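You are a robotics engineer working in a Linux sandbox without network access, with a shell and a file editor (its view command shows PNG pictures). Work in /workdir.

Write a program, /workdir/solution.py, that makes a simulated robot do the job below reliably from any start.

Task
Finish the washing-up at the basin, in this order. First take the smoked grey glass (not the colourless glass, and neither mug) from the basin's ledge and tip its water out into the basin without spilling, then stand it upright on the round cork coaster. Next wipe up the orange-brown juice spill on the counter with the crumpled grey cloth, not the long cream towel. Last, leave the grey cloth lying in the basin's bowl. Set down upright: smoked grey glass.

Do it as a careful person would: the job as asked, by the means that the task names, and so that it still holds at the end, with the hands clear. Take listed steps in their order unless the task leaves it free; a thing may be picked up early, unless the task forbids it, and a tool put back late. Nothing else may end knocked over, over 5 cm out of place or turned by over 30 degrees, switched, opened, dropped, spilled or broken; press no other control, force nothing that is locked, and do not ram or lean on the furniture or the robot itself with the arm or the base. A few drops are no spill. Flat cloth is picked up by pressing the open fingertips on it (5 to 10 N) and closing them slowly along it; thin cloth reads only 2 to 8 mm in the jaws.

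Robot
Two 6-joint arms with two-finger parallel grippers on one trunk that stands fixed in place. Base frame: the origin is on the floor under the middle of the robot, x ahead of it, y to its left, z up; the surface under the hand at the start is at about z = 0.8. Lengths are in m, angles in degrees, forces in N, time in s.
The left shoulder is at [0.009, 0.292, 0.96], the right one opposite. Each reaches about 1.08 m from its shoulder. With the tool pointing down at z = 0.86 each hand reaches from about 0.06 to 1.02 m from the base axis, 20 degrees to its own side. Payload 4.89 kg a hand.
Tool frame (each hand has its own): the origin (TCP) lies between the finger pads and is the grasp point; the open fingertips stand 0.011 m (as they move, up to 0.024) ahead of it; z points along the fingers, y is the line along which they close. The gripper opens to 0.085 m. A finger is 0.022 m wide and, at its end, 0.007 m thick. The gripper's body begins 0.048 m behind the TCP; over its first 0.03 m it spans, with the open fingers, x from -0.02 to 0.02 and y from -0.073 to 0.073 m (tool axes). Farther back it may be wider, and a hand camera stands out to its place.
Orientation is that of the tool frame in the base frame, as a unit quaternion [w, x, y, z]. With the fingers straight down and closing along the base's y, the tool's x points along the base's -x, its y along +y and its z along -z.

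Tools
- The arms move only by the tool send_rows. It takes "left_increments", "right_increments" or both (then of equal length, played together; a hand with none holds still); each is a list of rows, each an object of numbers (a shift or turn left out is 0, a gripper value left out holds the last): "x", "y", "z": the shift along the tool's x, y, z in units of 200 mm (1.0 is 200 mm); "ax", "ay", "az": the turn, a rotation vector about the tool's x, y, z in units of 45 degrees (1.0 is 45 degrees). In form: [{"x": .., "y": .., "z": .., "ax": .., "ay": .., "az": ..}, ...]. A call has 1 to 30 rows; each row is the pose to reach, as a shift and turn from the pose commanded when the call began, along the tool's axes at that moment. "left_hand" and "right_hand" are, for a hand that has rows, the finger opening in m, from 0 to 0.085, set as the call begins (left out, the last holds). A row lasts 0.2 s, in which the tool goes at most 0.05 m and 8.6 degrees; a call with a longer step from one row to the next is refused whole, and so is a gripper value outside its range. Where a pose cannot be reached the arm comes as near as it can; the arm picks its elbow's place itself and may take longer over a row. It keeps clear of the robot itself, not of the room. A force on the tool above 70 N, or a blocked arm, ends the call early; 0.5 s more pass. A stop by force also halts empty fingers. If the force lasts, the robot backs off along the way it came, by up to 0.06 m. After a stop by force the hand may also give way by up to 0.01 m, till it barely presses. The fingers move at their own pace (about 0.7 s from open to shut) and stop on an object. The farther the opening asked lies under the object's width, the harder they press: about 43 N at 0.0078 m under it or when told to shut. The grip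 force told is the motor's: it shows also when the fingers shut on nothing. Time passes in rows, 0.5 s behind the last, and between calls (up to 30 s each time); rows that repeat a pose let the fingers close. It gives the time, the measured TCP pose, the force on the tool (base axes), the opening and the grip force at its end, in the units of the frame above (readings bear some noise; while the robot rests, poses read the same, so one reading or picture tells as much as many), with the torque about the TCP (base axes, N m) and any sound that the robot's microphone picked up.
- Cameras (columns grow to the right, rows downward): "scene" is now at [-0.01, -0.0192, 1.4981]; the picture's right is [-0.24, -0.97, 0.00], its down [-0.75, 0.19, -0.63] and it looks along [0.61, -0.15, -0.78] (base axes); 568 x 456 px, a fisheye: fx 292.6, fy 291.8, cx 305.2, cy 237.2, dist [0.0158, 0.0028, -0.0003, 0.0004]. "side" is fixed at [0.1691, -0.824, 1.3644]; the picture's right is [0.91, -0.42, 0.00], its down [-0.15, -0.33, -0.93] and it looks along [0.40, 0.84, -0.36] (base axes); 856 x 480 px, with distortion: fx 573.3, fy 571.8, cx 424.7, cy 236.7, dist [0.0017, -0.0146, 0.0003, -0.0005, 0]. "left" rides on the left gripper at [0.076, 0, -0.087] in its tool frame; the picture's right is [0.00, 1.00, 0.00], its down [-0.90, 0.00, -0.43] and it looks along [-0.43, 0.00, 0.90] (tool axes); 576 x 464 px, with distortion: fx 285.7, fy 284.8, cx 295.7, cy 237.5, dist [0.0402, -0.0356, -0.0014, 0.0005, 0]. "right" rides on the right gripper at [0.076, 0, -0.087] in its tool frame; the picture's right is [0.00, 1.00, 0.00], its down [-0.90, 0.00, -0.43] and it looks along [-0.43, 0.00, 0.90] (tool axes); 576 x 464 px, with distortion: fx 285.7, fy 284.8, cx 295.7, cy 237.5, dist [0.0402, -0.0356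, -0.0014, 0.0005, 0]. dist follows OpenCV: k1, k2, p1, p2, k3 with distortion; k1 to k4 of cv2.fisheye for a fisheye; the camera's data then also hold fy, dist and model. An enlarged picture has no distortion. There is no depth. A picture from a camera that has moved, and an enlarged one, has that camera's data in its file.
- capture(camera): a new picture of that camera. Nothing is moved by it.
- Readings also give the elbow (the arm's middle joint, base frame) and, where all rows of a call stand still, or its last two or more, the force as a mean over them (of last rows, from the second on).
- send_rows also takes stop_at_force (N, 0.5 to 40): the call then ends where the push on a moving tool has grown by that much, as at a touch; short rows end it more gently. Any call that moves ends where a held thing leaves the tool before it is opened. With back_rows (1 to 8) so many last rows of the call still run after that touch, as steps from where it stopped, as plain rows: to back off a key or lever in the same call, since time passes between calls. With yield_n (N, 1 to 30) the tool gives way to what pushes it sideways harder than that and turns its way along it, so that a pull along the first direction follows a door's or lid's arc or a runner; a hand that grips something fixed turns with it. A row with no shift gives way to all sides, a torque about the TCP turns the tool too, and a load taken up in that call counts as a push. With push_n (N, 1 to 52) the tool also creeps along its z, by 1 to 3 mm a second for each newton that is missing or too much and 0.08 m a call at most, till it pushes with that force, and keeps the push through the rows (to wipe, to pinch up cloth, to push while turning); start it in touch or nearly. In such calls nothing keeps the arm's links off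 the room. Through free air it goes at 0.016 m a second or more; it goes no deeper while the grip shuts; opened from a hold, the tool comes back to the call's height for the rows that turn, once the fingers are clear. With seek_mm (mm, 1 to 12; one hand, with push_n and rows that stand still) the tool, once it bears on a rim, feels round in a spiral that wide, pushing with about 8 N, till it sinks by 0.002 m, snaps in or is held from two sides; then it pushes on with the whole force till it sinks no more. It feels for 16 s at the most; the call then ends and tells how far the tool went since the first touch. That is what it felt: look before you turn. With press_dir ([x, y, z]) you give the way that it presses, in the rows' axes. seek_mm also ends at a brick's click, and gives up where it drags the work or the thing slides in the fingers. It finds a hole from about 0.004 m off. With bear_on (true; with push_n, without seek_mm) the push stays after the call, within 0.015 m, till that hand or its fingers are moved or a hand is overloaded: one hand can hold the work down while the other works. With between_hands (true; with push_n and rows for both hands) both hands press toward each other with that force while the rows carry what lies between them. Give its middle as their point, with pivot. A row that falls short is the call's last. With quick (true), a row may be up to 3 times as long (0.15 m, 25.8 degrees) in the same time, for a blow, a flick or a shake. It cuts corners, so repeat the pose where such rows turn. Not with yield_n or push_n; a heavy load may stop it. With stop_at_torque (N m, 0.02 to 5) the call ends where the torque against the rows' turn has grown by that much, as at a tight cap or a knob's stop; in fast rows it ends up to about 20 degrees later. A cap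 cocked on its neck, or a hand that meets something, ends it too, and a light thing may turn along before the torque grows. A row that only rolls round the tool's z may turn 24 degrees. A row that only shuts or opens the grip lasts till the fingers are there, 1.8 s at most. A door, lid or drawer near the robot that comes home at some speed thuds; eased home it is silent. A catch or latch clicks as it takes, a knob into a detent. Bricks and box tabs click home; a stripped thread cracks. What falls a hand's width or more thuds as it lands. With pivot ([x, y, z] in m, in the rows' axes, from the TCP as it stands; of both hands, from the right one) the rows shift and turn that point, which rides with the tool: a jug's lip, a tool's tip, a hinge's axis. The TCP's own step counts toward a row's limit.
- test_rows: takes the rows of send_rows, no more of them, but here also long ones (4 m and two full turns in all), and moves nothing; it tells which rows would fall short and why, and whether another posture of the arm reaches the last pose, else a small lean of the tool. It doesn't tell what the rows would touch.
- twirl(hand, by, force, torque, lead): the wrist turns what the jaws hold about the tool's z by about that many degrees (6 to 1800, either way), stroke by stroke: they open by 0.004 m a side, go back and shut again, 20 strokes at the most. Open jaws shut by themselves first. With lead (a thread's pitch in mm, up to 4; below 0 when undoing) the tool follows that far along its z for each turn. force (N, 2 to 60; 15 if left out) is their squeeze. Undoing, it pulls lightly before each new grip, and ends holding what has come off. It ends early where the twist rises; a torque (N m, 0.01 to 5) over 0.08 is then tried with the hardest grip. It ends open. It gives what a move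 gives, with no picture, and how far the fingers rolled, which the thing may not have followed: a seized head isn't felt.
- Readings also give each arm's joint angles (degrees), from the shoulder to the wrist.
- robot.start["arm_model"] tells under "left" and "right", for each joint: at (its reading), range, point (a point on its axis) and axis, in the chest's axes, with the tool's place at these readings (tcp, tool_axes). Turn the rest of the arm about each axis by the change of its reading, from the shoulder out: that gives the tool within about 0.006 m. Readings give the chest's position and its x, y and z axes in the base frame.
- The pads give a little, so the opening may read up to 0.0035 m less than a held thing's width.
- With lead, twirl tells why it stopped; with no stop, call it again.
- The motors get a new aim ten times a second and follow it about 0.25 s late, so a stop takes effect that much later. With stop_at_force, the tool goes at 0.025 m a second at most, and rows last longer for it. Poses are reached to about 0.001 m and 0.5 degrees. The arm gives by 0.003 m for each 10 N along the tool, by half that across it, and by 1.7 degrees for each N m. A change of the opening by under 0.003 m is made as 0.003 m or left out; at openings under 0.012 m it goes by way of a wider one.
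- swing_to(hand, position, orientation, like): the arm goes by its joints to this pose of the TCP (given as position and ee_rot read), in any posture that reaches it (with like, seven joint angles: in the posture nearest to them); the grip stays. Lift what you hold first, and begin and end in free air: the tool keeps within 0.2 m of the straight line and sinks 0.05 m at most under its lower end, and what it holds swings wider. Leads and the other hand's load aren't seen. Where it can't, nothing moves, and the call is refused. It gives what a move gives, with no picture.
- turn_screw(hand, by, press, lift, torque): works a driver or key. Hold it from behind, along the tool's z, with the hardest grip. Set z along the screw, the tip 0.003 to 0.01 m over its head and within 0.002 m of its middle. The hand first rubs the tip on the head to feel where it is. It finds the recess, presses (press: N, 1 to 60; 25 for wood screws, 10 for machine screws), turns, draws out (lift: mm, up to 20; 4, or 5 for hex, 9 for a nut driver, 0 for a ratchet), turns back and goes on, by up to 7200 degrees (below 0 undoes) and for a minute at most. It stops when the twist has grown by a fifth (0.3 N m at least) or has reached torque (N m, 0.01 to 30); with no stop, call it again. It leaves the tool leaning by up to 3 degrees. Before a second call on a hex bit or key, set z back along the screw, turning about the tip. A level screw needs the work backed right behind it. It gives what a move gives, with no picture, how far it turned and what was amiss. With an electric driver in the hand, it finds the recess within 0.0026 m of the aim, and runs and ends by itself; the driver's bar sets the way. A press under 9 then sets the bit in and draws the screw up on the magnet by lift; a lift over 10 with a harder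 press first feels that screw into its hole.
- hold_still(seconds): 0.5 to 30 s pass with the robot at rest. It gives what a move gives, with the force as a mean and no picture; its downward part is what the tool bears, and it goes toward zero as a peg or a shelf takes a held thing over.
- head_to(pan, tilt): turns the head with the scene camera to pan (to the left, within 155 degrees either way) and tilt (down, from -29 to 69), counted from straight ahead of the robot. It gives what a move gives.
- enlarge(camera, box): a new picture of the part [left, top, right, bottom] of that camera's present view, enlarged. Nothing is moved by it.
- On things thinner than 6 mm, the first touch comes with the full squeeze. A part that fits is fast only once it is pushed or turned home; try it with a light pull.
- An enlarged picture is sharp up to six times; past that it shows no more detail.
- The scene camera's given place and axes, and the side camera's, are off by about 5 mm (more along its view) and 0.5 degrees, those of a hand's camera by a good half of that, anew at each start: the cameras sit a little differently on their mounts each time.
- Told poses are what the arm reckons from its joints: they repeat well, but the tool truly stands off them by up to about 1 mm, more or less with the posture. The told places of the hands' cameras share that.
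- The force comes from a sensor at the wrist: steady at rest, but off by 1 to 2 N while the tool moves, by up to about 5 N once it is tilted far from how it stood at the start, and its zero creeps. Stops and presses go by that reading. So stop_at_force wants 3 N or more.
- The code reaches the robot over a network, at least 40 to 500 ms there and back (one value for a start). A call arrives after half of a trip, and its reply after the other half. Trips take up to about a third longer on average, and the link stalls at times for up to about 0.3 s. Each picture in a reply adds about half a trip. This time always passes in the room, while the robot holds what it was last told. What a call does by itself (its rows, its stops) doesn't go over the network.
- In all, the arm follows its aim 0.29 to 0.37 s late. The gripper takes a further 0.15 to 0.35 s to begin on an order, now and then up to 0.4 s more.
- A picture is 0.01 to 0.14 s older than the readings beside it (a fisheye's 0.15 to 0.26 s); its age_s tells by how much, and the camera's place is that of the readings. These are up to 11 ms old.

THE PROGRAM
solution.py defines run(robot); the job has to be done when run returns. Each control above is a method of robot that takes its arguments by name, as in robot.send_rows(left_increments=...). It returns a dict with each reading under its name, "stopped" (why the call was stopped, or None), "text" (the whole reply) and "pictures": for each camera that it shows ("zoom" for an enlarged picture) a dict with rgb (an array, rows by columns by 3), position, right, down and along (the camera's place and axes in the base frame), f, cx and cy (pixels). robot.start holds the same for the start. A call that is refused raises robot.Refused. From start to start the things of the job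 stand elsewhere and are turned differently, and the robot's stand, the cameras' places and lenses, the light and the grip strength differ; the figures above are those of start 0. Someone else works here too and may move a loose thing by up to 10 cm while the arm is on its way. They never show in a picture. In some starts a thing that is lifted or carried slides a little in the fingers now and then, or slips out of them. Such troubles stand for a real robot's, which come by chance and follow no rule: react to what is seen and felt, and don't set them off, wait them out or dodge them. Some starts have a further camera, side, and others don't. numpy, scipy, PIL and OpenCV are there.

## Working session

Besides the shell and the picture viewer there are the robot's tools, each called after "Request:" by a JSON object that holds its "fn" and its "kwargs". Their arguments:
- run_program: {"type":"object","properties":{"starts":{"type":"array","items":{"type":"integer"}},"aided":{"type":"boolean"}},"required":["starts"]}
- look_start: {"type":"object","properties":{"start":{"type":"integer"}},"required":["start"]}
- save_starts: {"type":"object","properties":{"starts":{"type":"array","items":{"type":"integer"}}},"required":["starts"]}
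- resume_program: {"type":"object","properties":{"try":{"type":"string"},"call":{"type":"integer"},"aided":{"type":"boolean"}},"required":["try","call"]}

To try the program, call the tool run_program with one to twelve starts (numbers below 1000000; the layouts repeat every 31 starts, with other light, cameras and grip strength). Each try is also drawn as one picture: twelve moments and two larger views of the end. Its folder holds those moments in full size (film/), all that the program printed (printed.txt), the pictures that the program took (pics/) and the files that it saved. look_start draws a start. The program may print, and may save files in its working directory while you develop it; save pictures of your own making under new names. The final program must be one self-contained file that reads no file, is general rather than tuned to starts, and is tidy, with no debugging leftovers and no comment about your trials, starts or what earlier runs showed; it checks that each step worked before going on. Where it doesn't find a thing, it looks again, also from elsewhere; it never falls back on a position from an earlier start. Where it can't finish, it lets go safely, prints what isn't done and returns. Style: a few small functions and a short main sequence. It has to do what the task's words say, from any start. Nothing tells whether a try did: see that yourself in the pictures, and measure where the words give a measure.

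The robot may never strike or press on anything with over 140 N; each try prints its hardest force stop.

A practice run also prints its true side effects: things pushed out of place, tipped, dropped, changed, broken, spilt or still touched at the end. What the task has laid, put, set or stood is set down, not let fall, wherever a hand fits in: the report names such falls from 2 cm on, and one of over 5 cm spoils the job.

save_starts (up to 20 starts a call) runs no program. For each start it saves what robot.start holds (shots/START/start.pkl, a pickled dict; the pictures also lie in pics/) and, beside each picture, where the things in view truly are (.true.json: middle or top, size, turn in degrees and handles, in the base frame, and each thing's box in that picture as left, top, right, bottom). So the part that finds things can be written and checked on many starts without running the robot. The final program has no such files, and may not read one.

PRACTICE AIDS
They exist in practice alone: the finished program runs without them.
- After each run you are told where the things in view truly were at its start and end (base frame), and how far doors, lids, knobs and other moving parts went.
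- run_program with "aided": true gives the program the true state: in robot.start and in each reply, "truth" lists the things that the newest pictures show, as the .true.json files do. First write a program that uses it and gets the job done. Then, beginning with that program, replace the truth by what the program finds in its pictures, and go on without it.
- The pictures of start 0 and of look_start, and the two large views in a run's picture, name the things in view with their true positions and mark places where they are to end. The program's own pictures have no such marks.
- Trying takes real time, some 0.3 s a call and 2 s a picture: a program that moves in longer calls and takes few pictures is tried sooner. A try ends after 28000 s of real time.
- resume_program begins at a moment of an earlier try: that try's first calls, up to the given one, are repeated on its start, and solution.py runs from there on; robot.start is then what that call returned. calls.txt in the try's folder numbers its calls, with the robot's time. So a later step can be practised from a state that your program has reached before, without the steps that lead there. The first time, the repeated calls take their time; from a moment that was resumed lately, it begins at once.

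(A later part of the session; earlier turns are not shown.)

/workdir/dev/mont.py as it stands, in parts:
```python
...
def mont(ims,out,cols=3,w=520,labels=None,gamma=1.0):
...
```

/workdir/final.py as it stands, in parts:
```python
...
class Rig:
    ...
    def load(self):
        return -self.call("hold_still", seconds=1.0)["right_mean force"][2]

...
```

Request:
{"fn": "run_program", "kwargs": {"starts": [150041,204815,267003,318764,377219,425880,489102,540337,612948,701556,823471,950623]}}

```text
start 150041: the program ran to its end; ended at 176 s after 90 calls; force stops 0; side effects: none; picture: runs/011_start150041/film.png
truly, at the start (base frame, m): smoked glass middle [1.004, -0.025, 0.966], turned -90.0 degrees; basin middle [0.831, 0.15, 0.861], turned -90.0 degrees; coaster middle [0.279, 0.306, 0.803], turned -27.0 degrees; cleaning cloth middle [0.685, -0.232, 0.815], its own corners [[0.628, -0.224, 0.822], [0.712, -0.246, 0.834], [0.746, -0.163, 0.804], [0.665, -0.157, 0.813]], 41% lying open; basin bowl top [0.795, 0.15, 0.828], turned -90.0 degrees
truly, at the end (base frame, m): smoked glass middle [0.283, 0.299, 0.85], turned -39.0 degrees; basin middle [0.831, 0.15, 0.861], turned -90.0 degrees; coaster middle [0.279, 0.306, 0.803], turned -27.0 degrees; cleaning cloth middle [0.786, 0.092, 0.848], its own corners [[0.761, -0.002, 0.838], [0.818, 0.088, 0.88], [0.834, 0.164, 0.846], [0.715, 0.109, 0.834]], 27% lying open; basin bowl top [0.795, 0.15, 0.828], turned -90.0 degrees; dish soap pump middle [0.839, -0.458, 0.968], slid to -0.0 (shut 0.0, open 0.014); dish soap bottle middle [0.841, -0.462, 0.874], turned -152.0 degrees
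truly, parts that move: dish soap pump slides from 0 (shut) to 14 (open) mm: -0 at the start, -0 to -0 on the way, -0 at the end; tap lever turns from 0 (shut) to 24 (open) degrees: -0 at the start, -0 to -0 on the way, -0 at the end; tap heat collar turns from -45 (shut) to 45 (open) degrees: -33 at the start, -33 to -33 on the way, -33 at the end; pop-up plug slides from 0 (shut) to 11 (open) mm: -0 at the start, -0 to -0 on the way, -0 at the end; hand wash pump slides from 0 (shut) to 14 (open) mm: -0 at the start, -0 to -0 on the way, -0 at the end; top right vanity drawer slides from 0 (shut) to 465 (open) mm: 0 at the start, 0 to 0 on the way, 0 at the end; second right vanity drawer slides from 0 (shut) to 465 (open) mm: 0 at the start, 0 to 0 on the way, 0 at the end; third right vanity drawer slides from 0 (shut) to 465 (open) mm: 0 at the start, 0 to 0 on the way, 0 at the end

start 204815: the program ran to its end; ended at 190 s after 90 calls; force stops 0; side effects: none; picture: runs/011_start204815/film.png
truly, at the start (base frame, m): smoked glass middle [0.976, -0.059, 0.966], turned -86.0 degrees; basin middle [0.831, 0.15, 0.861], turned -90.0 degrees; coaster middle [0.413, 0.192, 0.803], turned -132.0 degrees; cleaning cloth middle [0.685, -0.232, 0.815], its own corners [[0.628, -0.224, 0.822], [0.712, -0.246, 0.834], [0.746, -0.163, 0.804], [0.665, -0.157, 0.813]], 41% lying open; basin bowl top [0.795, 0.15, 0.828], turned -90.0 degrees
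truly, at the end (base frame, m): smoked glass middle [0.416, 0.195, 0.85], turned -46.0 degrees; basin middle [0.831, 0.15, 0.861], turned -90.0 degrees; coaster middle [0.413, 0.192, 0.803], turned -132.0 degrees; cleaning cloth middle [0.801, 0.093, 0.847], its own corners [[0.807, 0.015, 0.832], [0.823, 0.083, 0.884], [0.866, 0.154, 0.846], [0.75, 0.122, 0.833]], 35% lying open; basin bowl top [0.795, 0.15, 0.828], turned -90.0 degrees; dish soap pump middle [0.839, -0.458, 0.968], slid to -0.0 (shut 0.0, open 0.014); dish soap bottle middle [0.841, -0.462, 0.874], turned -152.0 degrees
truly, parts that move: dish soap pump slides from 0 (shut) to 14 (open) mm: -0 at the start, -0 to -0 on the way, -0 at the end; tap lever turns from 0 (shut) to 24 (open) degrees: -0 at the start, -0 to -0 on the way, -0 at the end; tap heat collar turns from -45 (shut) to 45 (open) degrees: -33 at the start, -33 to -33 on the way, -33 at the end; hand wash pump slides from 0 (shut) to 14 (open) mm: -0 at the start, -0 to -0 on the way, -0 at the end; pop-up plug slides from 0 (shut) to 11 (open) mm: -0 at the start, -0 to -0 on the way, -0 at the end; top right vanity drawer slides from 0 (shut) to 465 (open) mm: 0 at the start, 0 to 0 on the way, 0 at the end; second right vanity drawer slides from 0 (shut) to 465 (open) mm: 0 at the start, 0 to 0 on the way, 0 at the end; third right vanity drawer slides from 0 (shut) to 465 (open) mm: 0 at the start, 0 to 0 on the way, 0 at the end

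start 267003: the program ran to its end; ended at 184 s after 90 calls; force stops 0; side effects: none; picture: runs/011_start267003/film.png
truly, at the start (base frame, m): smoked glass middle [1.004, -0.125, 0.966], turned -90.0 degrees; basin middle [0.831, 0.05, 0.861], turned -90.0 degrees; coaster middle [0.376, 0.332, 0.803], turned 151.0 degrees; cleaning cloth middle [0.685, -0.332, 0.815], its own corners [[0.628, -0.324, 0.822], [0.712, -0.346, 0.834], [0.746, -0.263, 0.804], [0.665, -0.257, 0.813]], 41% lying open; basin bowl top [0.795, 0.05, 0.828], turned -90.0 degrees; dish soap pump middle [0.839, -0.558, 0.968], slid to -0.0 (shut 0.0, open 0.014)
truly, at the end (base frame, m): smoked glass middle [0.367, 0.331, 0.85], turned -38.0 degrees; basin middle [0.831, 0.05, 0.861], turned -90.0 degrees; coaster middle [0.376, 0.332, 0.803], turned 151.0 degrees; cleaning cloth middle [0.802, 0.003, 0.846], its own corners [[0.811, -0.065, 0.831], [0.859, -0.08, 0.833], [0.768, 0.069, 0.831], [0.757, 0.016, 0.833]], 36% lying open; basin bowl top [0.795, 0.05, 0.828], turned -90.0 degrees; dish soap pump middle [0.839, -0.558, 0.968], slid to -0.0 (shut 0.0, open 0.014)
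truly, parts that move: dish soap pump slides from 0 (shut) to 14 (open) mm: -0 at the start, -0 to -0 on the way, -0 at the end; tap lever turns from 0 (shut) to 24 (open) degrees: -0 at the start, -0 to -0 on the way, -0 at the end; tap heat collar turns from -45 (shut) to 45 (open) degrees: -33 at the start, -33 to -33 on the way, -33 at the end; pop-up plug slides from 0 (shut) to 11 (open) mm: -0 at the start, -0 to -0 on the way, -0 at the end; hand wash pump slides from 0 (shut) to 14 (open) mm: -0 at the start, -0 to -0 on the way, -0 at the end; top left vanity drawer slides from 0 (shut) to 465 (open) mm: 0 at the start, 0 to 0 on the way, 0 at the end; second left vanity drawer slides from 0 (shut) to 465 (open) mm: 0 at the start, 0 to 0 on the way, 0 at the end; top right vanity drawer slides from 0 (shut) to 465 (open) mm: 0 at the start, 0 to 0 on the way, 0 at the end

start 318764: the program ran to its end; ended at 175 s after 88 calls; force stops 0; side effects: none; picture: runs/011_start318764/film.png
truly, at the start (base frame, m): smoked glass middle [1.004, -0.025, 0.966], turned -90.0 degrees; basin middle [0.831, 0.15, 0.861], turned -90.0 degrees; coaster middle [0.432, 0.115, 0.803], turned 81.0 degrees; cleaning cloth middle [0.685, -0.232, 0.815], its own corners [[0.628, -0.224, 0.822], [0.712, -0.246, 0.834], [0.746, -0.163, 0.804], [0.665, -0.157, 0.813]], 41% lying open; basin bowl top [0.795, 0.15, 0.828], turned -90.0 degrees
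truly, at the end (base frame, m): smoked glass middle [0.432, 0.115, 0.85], turned -57.0 degrees; basin middle [0.831, 0.15, 0.861], turned -90.0 degrees; coaster middle [0.432, 0.115, 0.803], turned 81.0 degrees; cleaning cloth middle [0.815, 0.106, 0.847], its own corners [[0.823, 0.047, 0.831], [0.872, 0.033, 0.832], [0.796, 0.139, 0.835], [0.769, 0.126, 0.833]], 37% lying open; basin bowl top [0.795, 0.15, 0.828], turned -90.0 degrees; dish soap pump middle [0.839, -0.458, 0.968], slid to -0.0 (shut 0.0, open 0.014); dish soap bottle middle [0.841, -0.462, 0.874], turned -152.0 degrees
truly, parts that move: dish soap pump slides from 0 (shut) to 14 (open) mm: -0 at the start, -0 to -0 on the way, -0 at the end; tap lever turns from 0 (shut) to 24 (open) degrees: -0 at the start, -0 to -0 on the way, -0 at the end; tap heat collar turns from -45 (shut) to 45 (open) degrees: -33 at the start, -33 to -33 on the way, -33 at the end; pop-up plug slides from 0 (shut) to 11 (open) mm: -0 at the start, -0 to -0 on the way, -0 at the end; hand wash pump slides from 0 (shut) to 14 (open) mm: -0 at the start, -0 to -0 on the way, -0 at the end; top right vanity drawer slides from 0 (shut) to 465 (open) mm: 0 at the start, 0 to 0 on the way, 0 at the end; second right vanity drawer slides from 0 (shut) to 465 (open) mm: 0 at the start, 0 to 0 on the way, 0 at the end; third right vanity drawer slides from 0 (shut) to 465 (open) mm: 0 at the start, 0 to 0 on the way, 0 at the end

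start 377219: the program ran to its end; ended at 194 s after 90 calls; force stops 0; side effects: none; picture: runs/011_start377219/film.png
truly, at the start (base frame, m): smoked glass middle [0.978, -0.062, 0.966], turned -18.0 degrees; basin middle [0.831, 0.15, 0.861], turned -90.0 degrees; coaster middle [0.353, 0.111, 0.803], turned -178.0 degrees; cleaning cloth middle [0.685, -0.232, 0.815], its own corners [[0.628, -0.224, 0.822], [0.712, -0.246, 0.834], [0.746, -0.163, 0.804], [0.665, -0.157, 0.813]], 41% lying open; basin bowl top [0.795, 0.15, 0.828], turned -90.0 degrees
truly, at the end (base frame, m): smoked glass middle [0.351, 0.109, 0.85], turned 21.0 degrees; basin middle [0.831, 0.15, 0.861], turned -90.0 degrees; coaster middle [0.353, 0.111, 0.803], turned -178.0 degrees; cleaning cloth middle [0.799, 0.099, 0.847], its own corners [[0.814, 0.025, 0.831], [0.828, 0.089, 0.885], [0.876, 0.195, 0.831], [0.739, 0.107, 0.83]], 38% lying open; basin bowl top [0.795, 0.15, 0.828], turned -90.0 degrees; dish soap pump middle [0.839, -0.458, 0.968], slid to -0.0 (shut 0.0, open 0.014); dish soap bottle middle [0.841, -0.462, 0.874], turned -152.0 degrees
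truly, parts that move: dish soap pump slides from 0 (shut) to 14 (open) mm: -0 at the start, -0 to -0 on the way, -0 at the end; tap lever turns from 0 (shut) to 24 (open) degrees: -0 at the start, -0 to -0 on the way, -0 at the end; tap heat collar turns from -45 (shut) to 45 (open) degrees: -33 at the start, -33 to -33 on the way, -33 at the end; hand wash pump slides from 0 (shut) to 14 (open) mm: -0 at the start, -0 to -0 on the way, -0 at the end; pop-up plug slides from 0 (shut) to 11 (open) mm: -0 at the start, -0 to -0 on the way, -0 at the end; top right vanity drawer slides from 0 (shut) to 465 (open) mm: 0 at the start, 0 to 0 on the way, 0 at the end; second right vanity drawer slides from 0 (shut) to 465 (open) mm: 0 at the start, 0 to 0 on the way, 0 at the end; third right vanity drawer slides from 0 (shut) to 465 (open) mm: 0 at the start, 0 to 0 on the way, 0 at the end

start 425880: the program ran to its end; ended at 178 s after 90 calls; force stops 0; side effects: none; picture: runs/011_start425880/film.png
truly, at the start (base frame, m): smoked glass middle [1.004, -0.025, 0.966], turned -90.0 degrees; basin middle [0.831, 0.15, 0.861], turned -90.0 degrees; coaster middle [0.336, 0.166, 0.803], turned -154.0 degrees; cleaning cloth middle [0.685, -0.232, 0.815], its own corners [[0.628, -0.224, 0.822], [0.712, -0.246, 0.834], [0.746, -0.163, 0.804], [0.665, -0.157, 0.813]], 41% lying open; basin bowl top [0.795, 0.15, 0.828], turned -90.0 degrees
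truly, at the end (base frame, m): smoked glass middle [0.334, 0.168, 0.85], turned -48.0 degrees; basin middle [0.831, 0.15, 0.861], turned -90.0 degrees; coaster middle [0.336, 0.166, 0.803], turned -154.0 degrees; cleaning cloth middle [0.794, 0.106, 0.846], its own corners [[0.787, -0.007, 0.831], [0.828, 0.108, 0.875], [0.882, 0.191, 0.831], [0.759, 0.154, 0.837]], 39% lying open; basin bowl top [0.795, 0.15, 0.828], turned -90.0 degrees; dish soap pump middle [0.839, -0.458, 0.968], slid to -0.0 (shut 0.0, open 0.014); dish soap bottle middle [0.841, -0.462, 0.874], turned -152.0 degrees
truly, parts that move: dish soap pump slides from 0 (shut) to 14 (open) mm: -0 at the start, -0 to -0 on the way, -0 at the end; tap lever turns from 0 (shut) to 24 (open) degrees: -0 at the start, -0 to -0 on the way, -0 at the end; tap heat collar turns from -45 (shut) to 45 (open) degrees: -33 at the start, -33 to -33 on the way, -33 at the end; pop-up plug slides from 0 (shut) to 11 (open) mm: -0 at the start, -0 to -0 on the way, -0 at the end; hand wash pump slides from 0 (shut) to 14 (open) mm: -0 at the start, -0 to -0 on the way, -0 at the end; top right vanity drawer slides from 0 (shut) to 465 (open) mm: 0 at the start, 0 to 0 on the way, 0 at the end; second right vanity drawer slides from 0 (shut) to 465 (open) mm: 0 at the start, 0 to 0 on the way, 0 at the end; third right vanity drawer slides from 0 (shut) to 465 (open) mm: 0 at the start, 0 to 0 on the way, 0 at the end

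start 489102: the program ran to its end; ended at 181 s after 90 calls; force stops 0; side effects: none; picture: runs/011_start489102/film.png
truly, at the start (base frame, m): smoked glass middle [0.985, -0.052, 0.966], turned -26.0 degrees; basin middle [0.831, 0.15, 0.861], turned -90.0 degrees; coaster middle [0.478, 0.219, 0.803], turned 54.0 degrees; cleaning cloth middle [0.685, -0.232, 0.815], its own corners [[0.628, -0.224, 0.822], [0.712, -0.246, 0.834], [0.746, -0.163, 0.804], [0.665, -0.157, 0.813]], 41% lying open; basin bowl top [0.795, 0.15, 0.828], turned -90.0 degrees
truly, at the end (base frame, m): smoked glass middle [0.472, 0.221, 0.85], turned 10.0 degrees; basin middle [0.831, 0.15, 0.861], turned -90.0 degrees; coaster middle [0.478, 0.219, 0.803], turned 54.0 degrees; cleaning cloth middle [0.816, 0.102, 0.848], its own corners [[0.825, -0.006, 0.831], [0.841, 0.098, 0.882], [0.878, 0.151, 0.832], [0.752, 0.115, 0.831]], 31% lying open; basin bowl top [0.795, 0.15, 0.828], turned -90.0 degrees; dish soap pump middle [0.839, -0.458, 0.968], slid to -0.0 (shut 0.0, open 0.014); dish soap bottle middle [0.841, -0.462, 0.874], turned -152.0 degrees
truly, parts that move: dish soap pump slides from 0 (shut) to 14 (open) mm: -0 at the start, -0 to -0 on the way, -0 at the end; tap lever turns from 0 (shut) to 24 (open) degrees: -0 at the start, -0 to -0 on the way, -0 at the end; tap heat collar turns from -45 (shut) to 45 (open) degrees: -33 at the start, -33 to -33 on the way, -33 at the end; hand wash pump slides from 0 (shut) to 14 (open) mm: -0 at the start, -0 to -0 on the way, -0 at the end; pop-up plug slides from 0 (shut) to 11 (open) mm: -0 at the start, -0 to -0 on the way, -0 at the end; top left vanity drawer slides from 0 (shut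) to 465 (open) mm: 0 at the start, 0 to 0 on the way, 0 at the end; top right vanity drawer slides from 0 (shut) to 465 (open) mm: 0 at the start, 0 to 0 on the way, 0 at the end; second right vanity drawer slides from 0 (shut) to 465 (open) mm: 0 at the start, 0 to 0 on the way, 0 at the end

start 540337: the program ran to its end; ended at 190 s after 90 calls; force stops 0; side effects: none; picture: runs/011_start540337/film.png
truly, at the start (base frame, m): smoked glass middle [1.004, -0.075, 0.966], turned -90.0 degrees; basin middle [0.831, 0.1, 0.861], turned -90.0 degrees; coaster middle [0.413, 0.366, 0.803], turned -119.0 degrees; cleaning cloth middle [0.685, -0.282, 0.815], its own corners [[0.628, -0.274, 0.822], [0.712, -0.296, 0.834], [0.746, -0.213, 0.804], [0.665, -0.207, 0.813]], 41% lying open; basin bowl top [0.795, 0.1, 0.828], turned -90.0 degrees
truly, at the end (base frame, m): smoked glass middle [0.42, 0.372, 0.85], turned -43.0 degrees; basin middle [0.831, 0.1, 0.861], turned -90.0 degrees; coaster middle [0.413, 0.366, 0.803], turned -119.0 degrees; cleaning cloth middle [0.782, 0.039, 0.846], its own corners [[0.805, -0.015, 0.831], [0.85, -0.024, 0.832], [0.792, 0.085, 0.834], [0.693, 0.082, 0.833]], 34% lying open; basin bowl top [0.795, 0.1, 0.828], turned -90.0 degrees; dish soap pump middle [0.839, -0.508, 0.968], slid to -0.0 (shut 0.0, open 0.014); dish soap bottle middle [0.841, -0.512, 0.874], turned -152.0 degrees
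truly, parts that move: dish soap pump slides from 0 (shut) to 14 (open) mm: -0 at the start, -0 to -0 on the way, -0 at the end; tap lever turns from 0 (shut) to 24 (open) degrees: -0 at the start, -0 to -0 on the way, -0 at the end; tap heat collar turns from -45 (shut) to 45 (open) degrees: -33 at the start, -33 to -33 on the way, -33 at the end; pop-up plug slides from 0 (shut) to 11 (open) mm: -0 at the start, -0 to -0 on the way, -0 at the end; hand wash pump slides from 0 (shut) to 14 (open) mm: -0 at the start, -0 to -0 on the way, -0 at the end; top left vanity drawer slides from 0 (shut) to 465 (open) mm: 0 at the start, 0 to 0 on the way, 0 at the end; second left vanity drawer slides from 0 (shut) to 465 (open) mm: 0 at the start, 0 to 0 on the way, 0 at the end; top right vanity drawer slides from 0 (shut) to 465 (open) mm: 0 at the start, 0 to 0 on the way, 0 at the end

start 612948: the program ran to its end; ended at 179 s after 90 calls; force stops 0; side effects: none; picture: runs/011_start612948/film.png
truly, at the start (base frame, m): smoked glass middle [1.004, -0.025, 0.966], turned -90.0 degrees; basin middle [0.831, 0.15, 0.861], turned -90.0 degrees; coaster middle [0.326, 0.491, 0.803], turned 31.0 degrees; cleaning cloth middle [0.685, -0.232, 0.815], its own corners [[0.628, -0.224, 0.822], [0.712, -0.246, 0.834], [0.746, -0.163, 0.804], [0.665, -0.157, 0.813]], 41% lying open; basin bowl top [0.795, 0.15, 0.828], turned -90.0 degrees
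truly, at the end (base frame, m): smoked glass middle [0.328, 0.493, 0.85], turned -39.0 degrees; basin middle [0.831, 0.15, 0.861], turned -90.0 degrees; coaster middle [0.326, 0.491, 0.803], turned 31.0 degrees; cleaning cloth middle [0.793, 0.109, 0.849], its own corners [[0.793, 0.003, 0.831], [0.854, 0.047, 0.831], [0.838, 0.172, 0.847], [0.741, 0.118, 0.831]], 34% lying open; basin bowl top [0.795, 0.15, 0.828], turned -90.0 degrees; dish soap pump middle [0.839, -0.458, 0.968], slid to -0.0 (shut 0.0, open 0.014); dish soap bottle middle [0.841, -0.462, 0.874], turned -152.0 degrees
truly, parts that move: dish soap pump slides from 0 (shut) to 14 (open) mm: -0 at the start, -0 to -0 on the way, -0 at the end; tap lever turns from 0 (shut) to 24 (open) degrees: -0 at the start, -0 to -0 on the way, -0 at the end; tap heat collar turns from -45 (shut) to 45 (open) degrees: -33 at the start, -33 to -33 on the way, -33 at the end; pop-up plug slides from 0 (shut) to 11 (open) mm: -0 at the start, -0 to -0 on the way, -0 at the end; hand wash pump slides from 0 (shut) to 14 (open) mm: -0 at the start, -0 to -0 on the way, -0 at the end; top left vanity drawer slides from 0 (shut) to 465 (open) mm: 0 at the start, 0 to 0 on the way, 0 at the end; second left vanity drawer slides from 0 (shut) to 465 (open) mm: 0 at the start, 0 to 0 on the way, 0 at the end; top right vanity drawer slides from 0 (shut) to 465 (open) mm: 0 at the start, 0 to 0 on the way, 0 at the end

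start 701556: the program ran to its end; ended at 181 s after 90 calls; force stops 0; side effects: none; picture: runs/011_start701556/film.png
truly, at the start (base frame, m): smoked glass middle [1.026, -0.096, 0.966], turned -12.0 degrees; basin middle [0.881, 0.1, 0.861], turned -90.0 degrees; coaster middle [0.508, 0.395, 0.803], turned 52.0 degrees; cleaning cloth middle [0.735, -0.282, 0.815], its own corners [[0.678, -0.274, 0.822], [0.762, -0.296, 0.834], [0.796, -0.213, 0.804], [0.715, -0.207, 0.813]], 41% lying open; basin bowl top [0.845, 0.1, 0.828], turned -90.0 degrees
truly, at the end (base frame, m): smoked glass middle [0.509, 0.392, 0.85], turned 35.0 degrees; basin middle [0.881, 0.1, 0.861], turned -90.0 degrees; coaster middle [0.508, 0.395, 0.803], turned 52.0 degrees; cleaning cloth middle [0.839, 0.048, 0.849], its own corners [[0.829, -0.046, 0.834], [0.873, 0.036, 0.878], [0.873, 0.111, 0.848], [0.802, 0.033, 0.83]], 30% lying open; basin bowl top [0.845, 0.1, 0.828], turned -90.0 degrees; dish soap pump middle [0.889, -0.508, 0.968], slid to -0.0 (shut 0.0, open 0.014)
truly, parts that move: dish soap pump slides from 0 (shut) to 14 (open) mm: -0 at the start, -0 to -0 on the way, -0 at the end; tap lever turns from 0 (shut) to 24 (open) degrees: -0 at the start, -0 to -0 on the way, -0 at the end; tap heat collar turns from -45 (shut) to 45 (open) degrees: -33 at the start, -33 to -33 on the way, -33 at the end; pop-up plug slides from 0 (shut) to 11 (open) mm: -0 at the start, -0 to -0 on the way, -0 at the end; hand wash pump slides from 0 (shut) to 14 (open) mm: -0 at the start, -0 to -0 on the way, -0 at the end; top left vanity drawer slides from 0 (shut) to 465 (open) mm: 0 at the start, 0 to 0 on the way, 0 at the end; second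 left vanity drawer slides from 0 (shut) to 465 (open) mm: 0 at the start, 0 to 0 on the way, 0 at the end; top right vanity drawer slides from 0 (shut) to 465 (open) mm: 0 at the start, 0 to 0 on the way, 0 at the end

start 823471: the program ran to its end; ended at 215 s after 90 calls; force stops 0; side effects: none; picture: runs/011_start823471/film.png
truly, at the start (base frame, m): smoked glass middle [1.004, 0.025, 0.966], turned -90.0 degrees; basin middle [0.831, 0.2, 0.861], turned -90.0 degrees; coaster middle [0.385, 0.125, 0.803], turned 2.0 degrees; cleaning cloth middle [0.685, -0.182, 0.815], its own corners [[0.628, -0.174, 0.822], [0.712, -0.196, 0.834], [0.746, -0.113, 0.804], [0.665, -0.107, 0.813]], 41% lying open; basin bowl top [0.795, 0.2, 0.828], turned -90.0 degrees
truly, at the end (base frame, m): smoked glass middle [0.38, 0.125, 0.85], turned -57.0 degrees; basin middle [0.831, 0.2, 0.861], turned -90.0 degrees; coaster middle [0.385, 0.125, 0.803], turned 3.0 degrees; cleaning cloth middle [0.787, 0.146, 0.847], its own corners [[0.785, 0.067, 0.831], [0.866, 0.087, 0.831], [0.842, 0.216, 0.846], [0.738, 0.152, 0.831]], 37% lying open; basin bowl top [0.795, 0.2, 0.828], turned -90.0 degrees; dish soap pump middle [0.839, -0.408, 0.968], slid to -0.0 (shut 0.0, open 0.014); dish soap bottle middle [0.841, -0.412, 0.874], turned -152.0 degrees
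truly, parts that move: dish soap pump slides from 0 (shut) to 14 (open) mm: -0 at the start, -0 to -0 on the way, -0 at the end; hand wash pump slides from 0 (shut) to 14 (open) mm: -0 at the start, -0 to -0 on the way, -0 at the end; tap lever turns from 0 (shut) to 24 (open) degrees: -0 at the start, -0 to -0 on the way, -0 at the end; tap heat collar turns from -45 (shut) to 45 (open) degrees: -33 at the start, -33 to -33 on the way, -33 at the end; pop-up plug slides from 0 (shut) to 11 (open) mm: -0 at the start, -0 to -0 on the way, -0 at the end; top right vanity drawer slides from 0 (shut) to 465 (open) mm: 0 at the start, 0 to 0 on the way, 0 at the end; second right vanity drawer slides from 0 (shut) to 465 (open) mm: 0 at the start, 0 to 0 on the way, 0 at the end; third right vanity drawer slides from 0 (shut) to 465 (open) mm: 0 at the start, 0 to 0 on the way, 0 at the end

start 950623: the program ran to its end; ended at 176 s after 90 calls; force stops 0; side effects: none; picture: runs/011_start950623/film.png
truly, at the start (base frame, m): smoked glass middle [1.004, -0.025, 0.966], turned -90.0 degrees; basin middle [0.831, 0.15, 0.861], turned -90.0 degrees; coaster middle [0.413, 0.268, 0.803], turned -44.0 degrees; cleaning cloth middle [0.685, -0.232, 0.815], its own corners [[0.628, -0.224, 0.822], [0.712, -0.246, 0.834], [0.746, -0.163, 0.804], [0.665, -0.157, 0.813]], 41% lying open; basin bowl top [0.795, 0.15, 0.828], turned -90.0 degrees
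truly, at the end (base frame, m): smoked glass middle [0.412, 0.269, 0.85], turned -50.0 degrees; basin middle [0.831, 0.15, 0.861], turned -90.0 degrees; coaster middle [0.413, 0.268, 0.803], turned -44.0 degrees; cleaning cloth middle [0.809, 0.088, 0.848], its own corners [[0.79, 0.007, 0.831], [0.835, 0.081, 0.88], [0.842, 0.14, 0.85], [0.749, 0.095, 0.83]], 32% lying open; basin bowl top [0.795, 0.15, 0.828], turned -90.0 degrees; dish soap pump middle [0.839, -0.458, 0.968], slid to -0.0 (shut 0.0, open 0.014); dish soap bottle middle [0.841, -0.462, 0.874], turned -152.0 degrees
truly, parts that move: dish soap pump slides from 0 (shut) to 14 (open) mm: -0 at the start, -0 to -0 on the way, -0 at the end; tap lever turns from 0 (shut) to 24 (open) degrees: -0 at the start, -0 to -0 on the way, -0 at the end; tap heat collar turns from -45 (shut) to 45 (open) degrees: -33 at the start, -33 to -33 on the way, -33 at the end; hand wash pump slides from 0 (shut) to 14 (open) mm: -0 at the start, -0 to -0 on the way, -0 at the end; pop-up plug slides from 0 (shut) to 11 (open) mm: -0 at the start, -0 to -0 on the way, -0 at the end; top left vanity drawer slides from 0 (shut) to 465 (open) mm: 0 at the start, 0 to 0 on the way, 0 at the end; top right vanity drawer slides from 0 (shut) to 465 (open) mm: 0 at the start, 0 to 0 on the way, 0 at the end; second right vanity drawer slides from 0 (shut) to 465 (open) mm: 0 at the start, 0 to 0 on the way, 0 at the end
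```

```bash
cd /workdir && cat > dev/summ2.py <<'E'
import sys,glob,json,numpy as np
from PIL import Image
sys.path.insert(0,'/workdir/dev');from mont import mont
ims=[];lab=[]
for r in sorted(glob.glob(f'/workdir/runs/{sys.argv[1]}_start*'),key=lambda r:int(r.split('start')[1])):
    ps=sorted(glob.glob(r+'/pics/*.png'));lefts=[i for i,p in enumerate(ps) if p.endswith('_left.png')]
    placed=next(p for p in ps[lefts[-1]:] if p.endswith('_right.png'));zs=[p for p in ps if 'zoom' in p]
    j=json.load(open(placed[:-3]+'json'))
    pos,al,dn=(np.array(j[k]) for k in('position','along','down'))
    z=0.9*al-0.43*dn;x=-0.43*al-0.9*dn;tcp=pos-0.076*x+0.087*z+0.08*z
    print(r.split('_')[-1],'release height - nominal (mm)',round((tcp[2]-0.856)*1000,1),'printed:',repr(open(r+'/printed.txt').read()))
    for p in (placed,zs[-2],zs[-1]): ims.append(Image.open(p).convert('RGB').resize((300,270)));lab.append(r.split('_')[-1])
mont(ims,'/workdir/pics/a.png',9,200,lab,0.8)
E
python3 dev/summ2.py 011
```

```text
start150041 release height - nominal (mm) 1.8 printed: ''
start204815 release height - nominal (mm) 0.8 printed: ''
start267003 release height - nominal (mm) 1.6 printed: ''
start318764 release height - nominal (mm) 1.4 printed: ''
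start377219 release height - nominal (mm) 1.7 printed: ''
start425880 release height - nominal (mm) 1.5 printed: ''
start489102 release height - nominal (mm) 2.2 printed: ''
start540337 release height - nominal (mm) 1.8 printed: ''
start612948 release height - nominal (mm) 1.5 printed: ''
start701556 release height - nominal (mm) 1.7 printed: ''
start823471 release height - nominal (mm) 1.6 printed: ''
start950623 release height - nominal (mm) 1.1 printed: ''
```

View /workdir/pics/a.png

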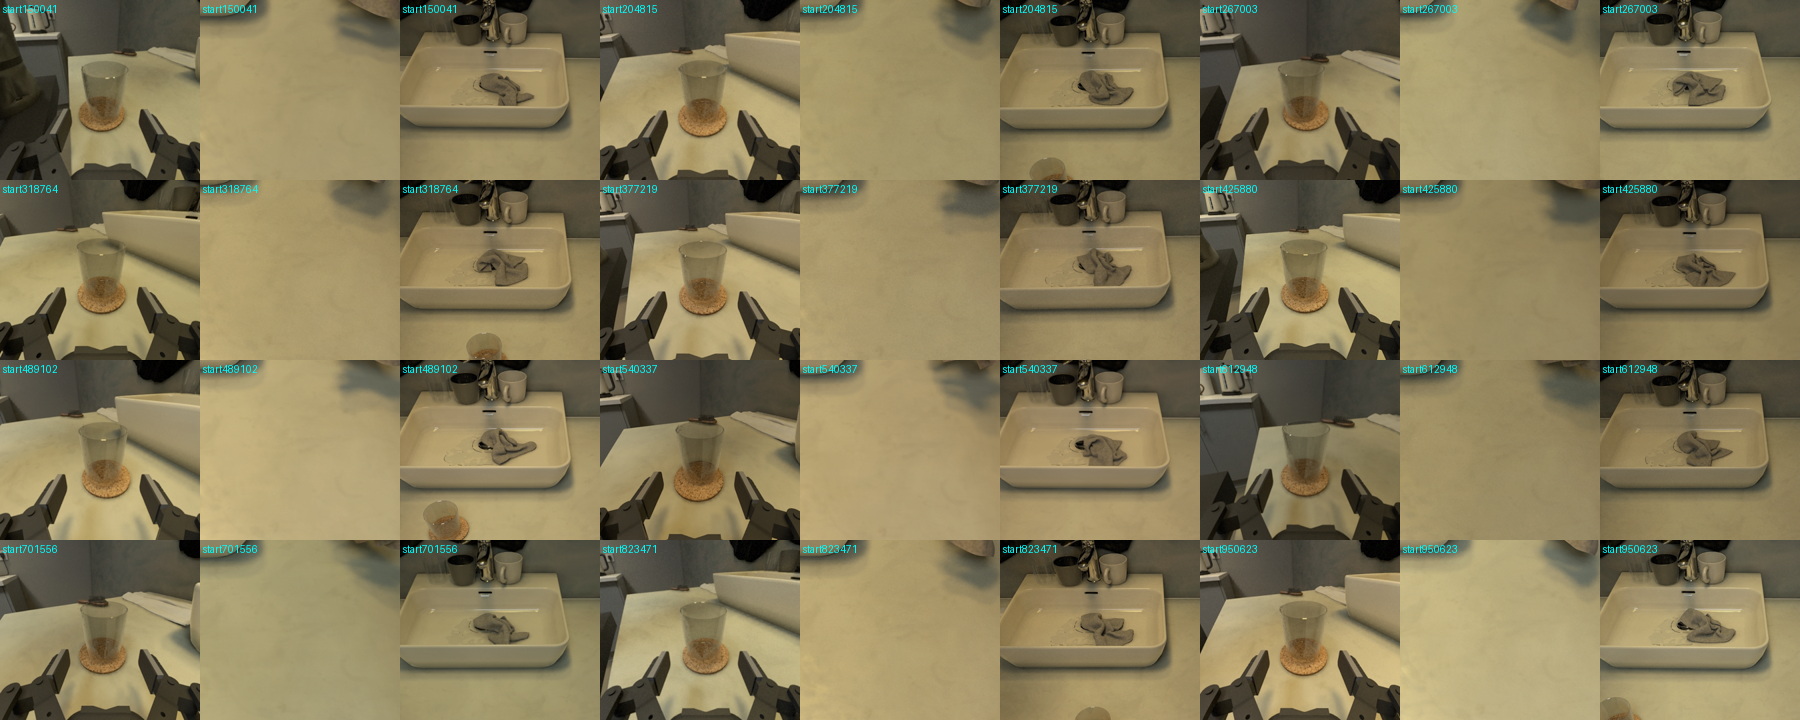

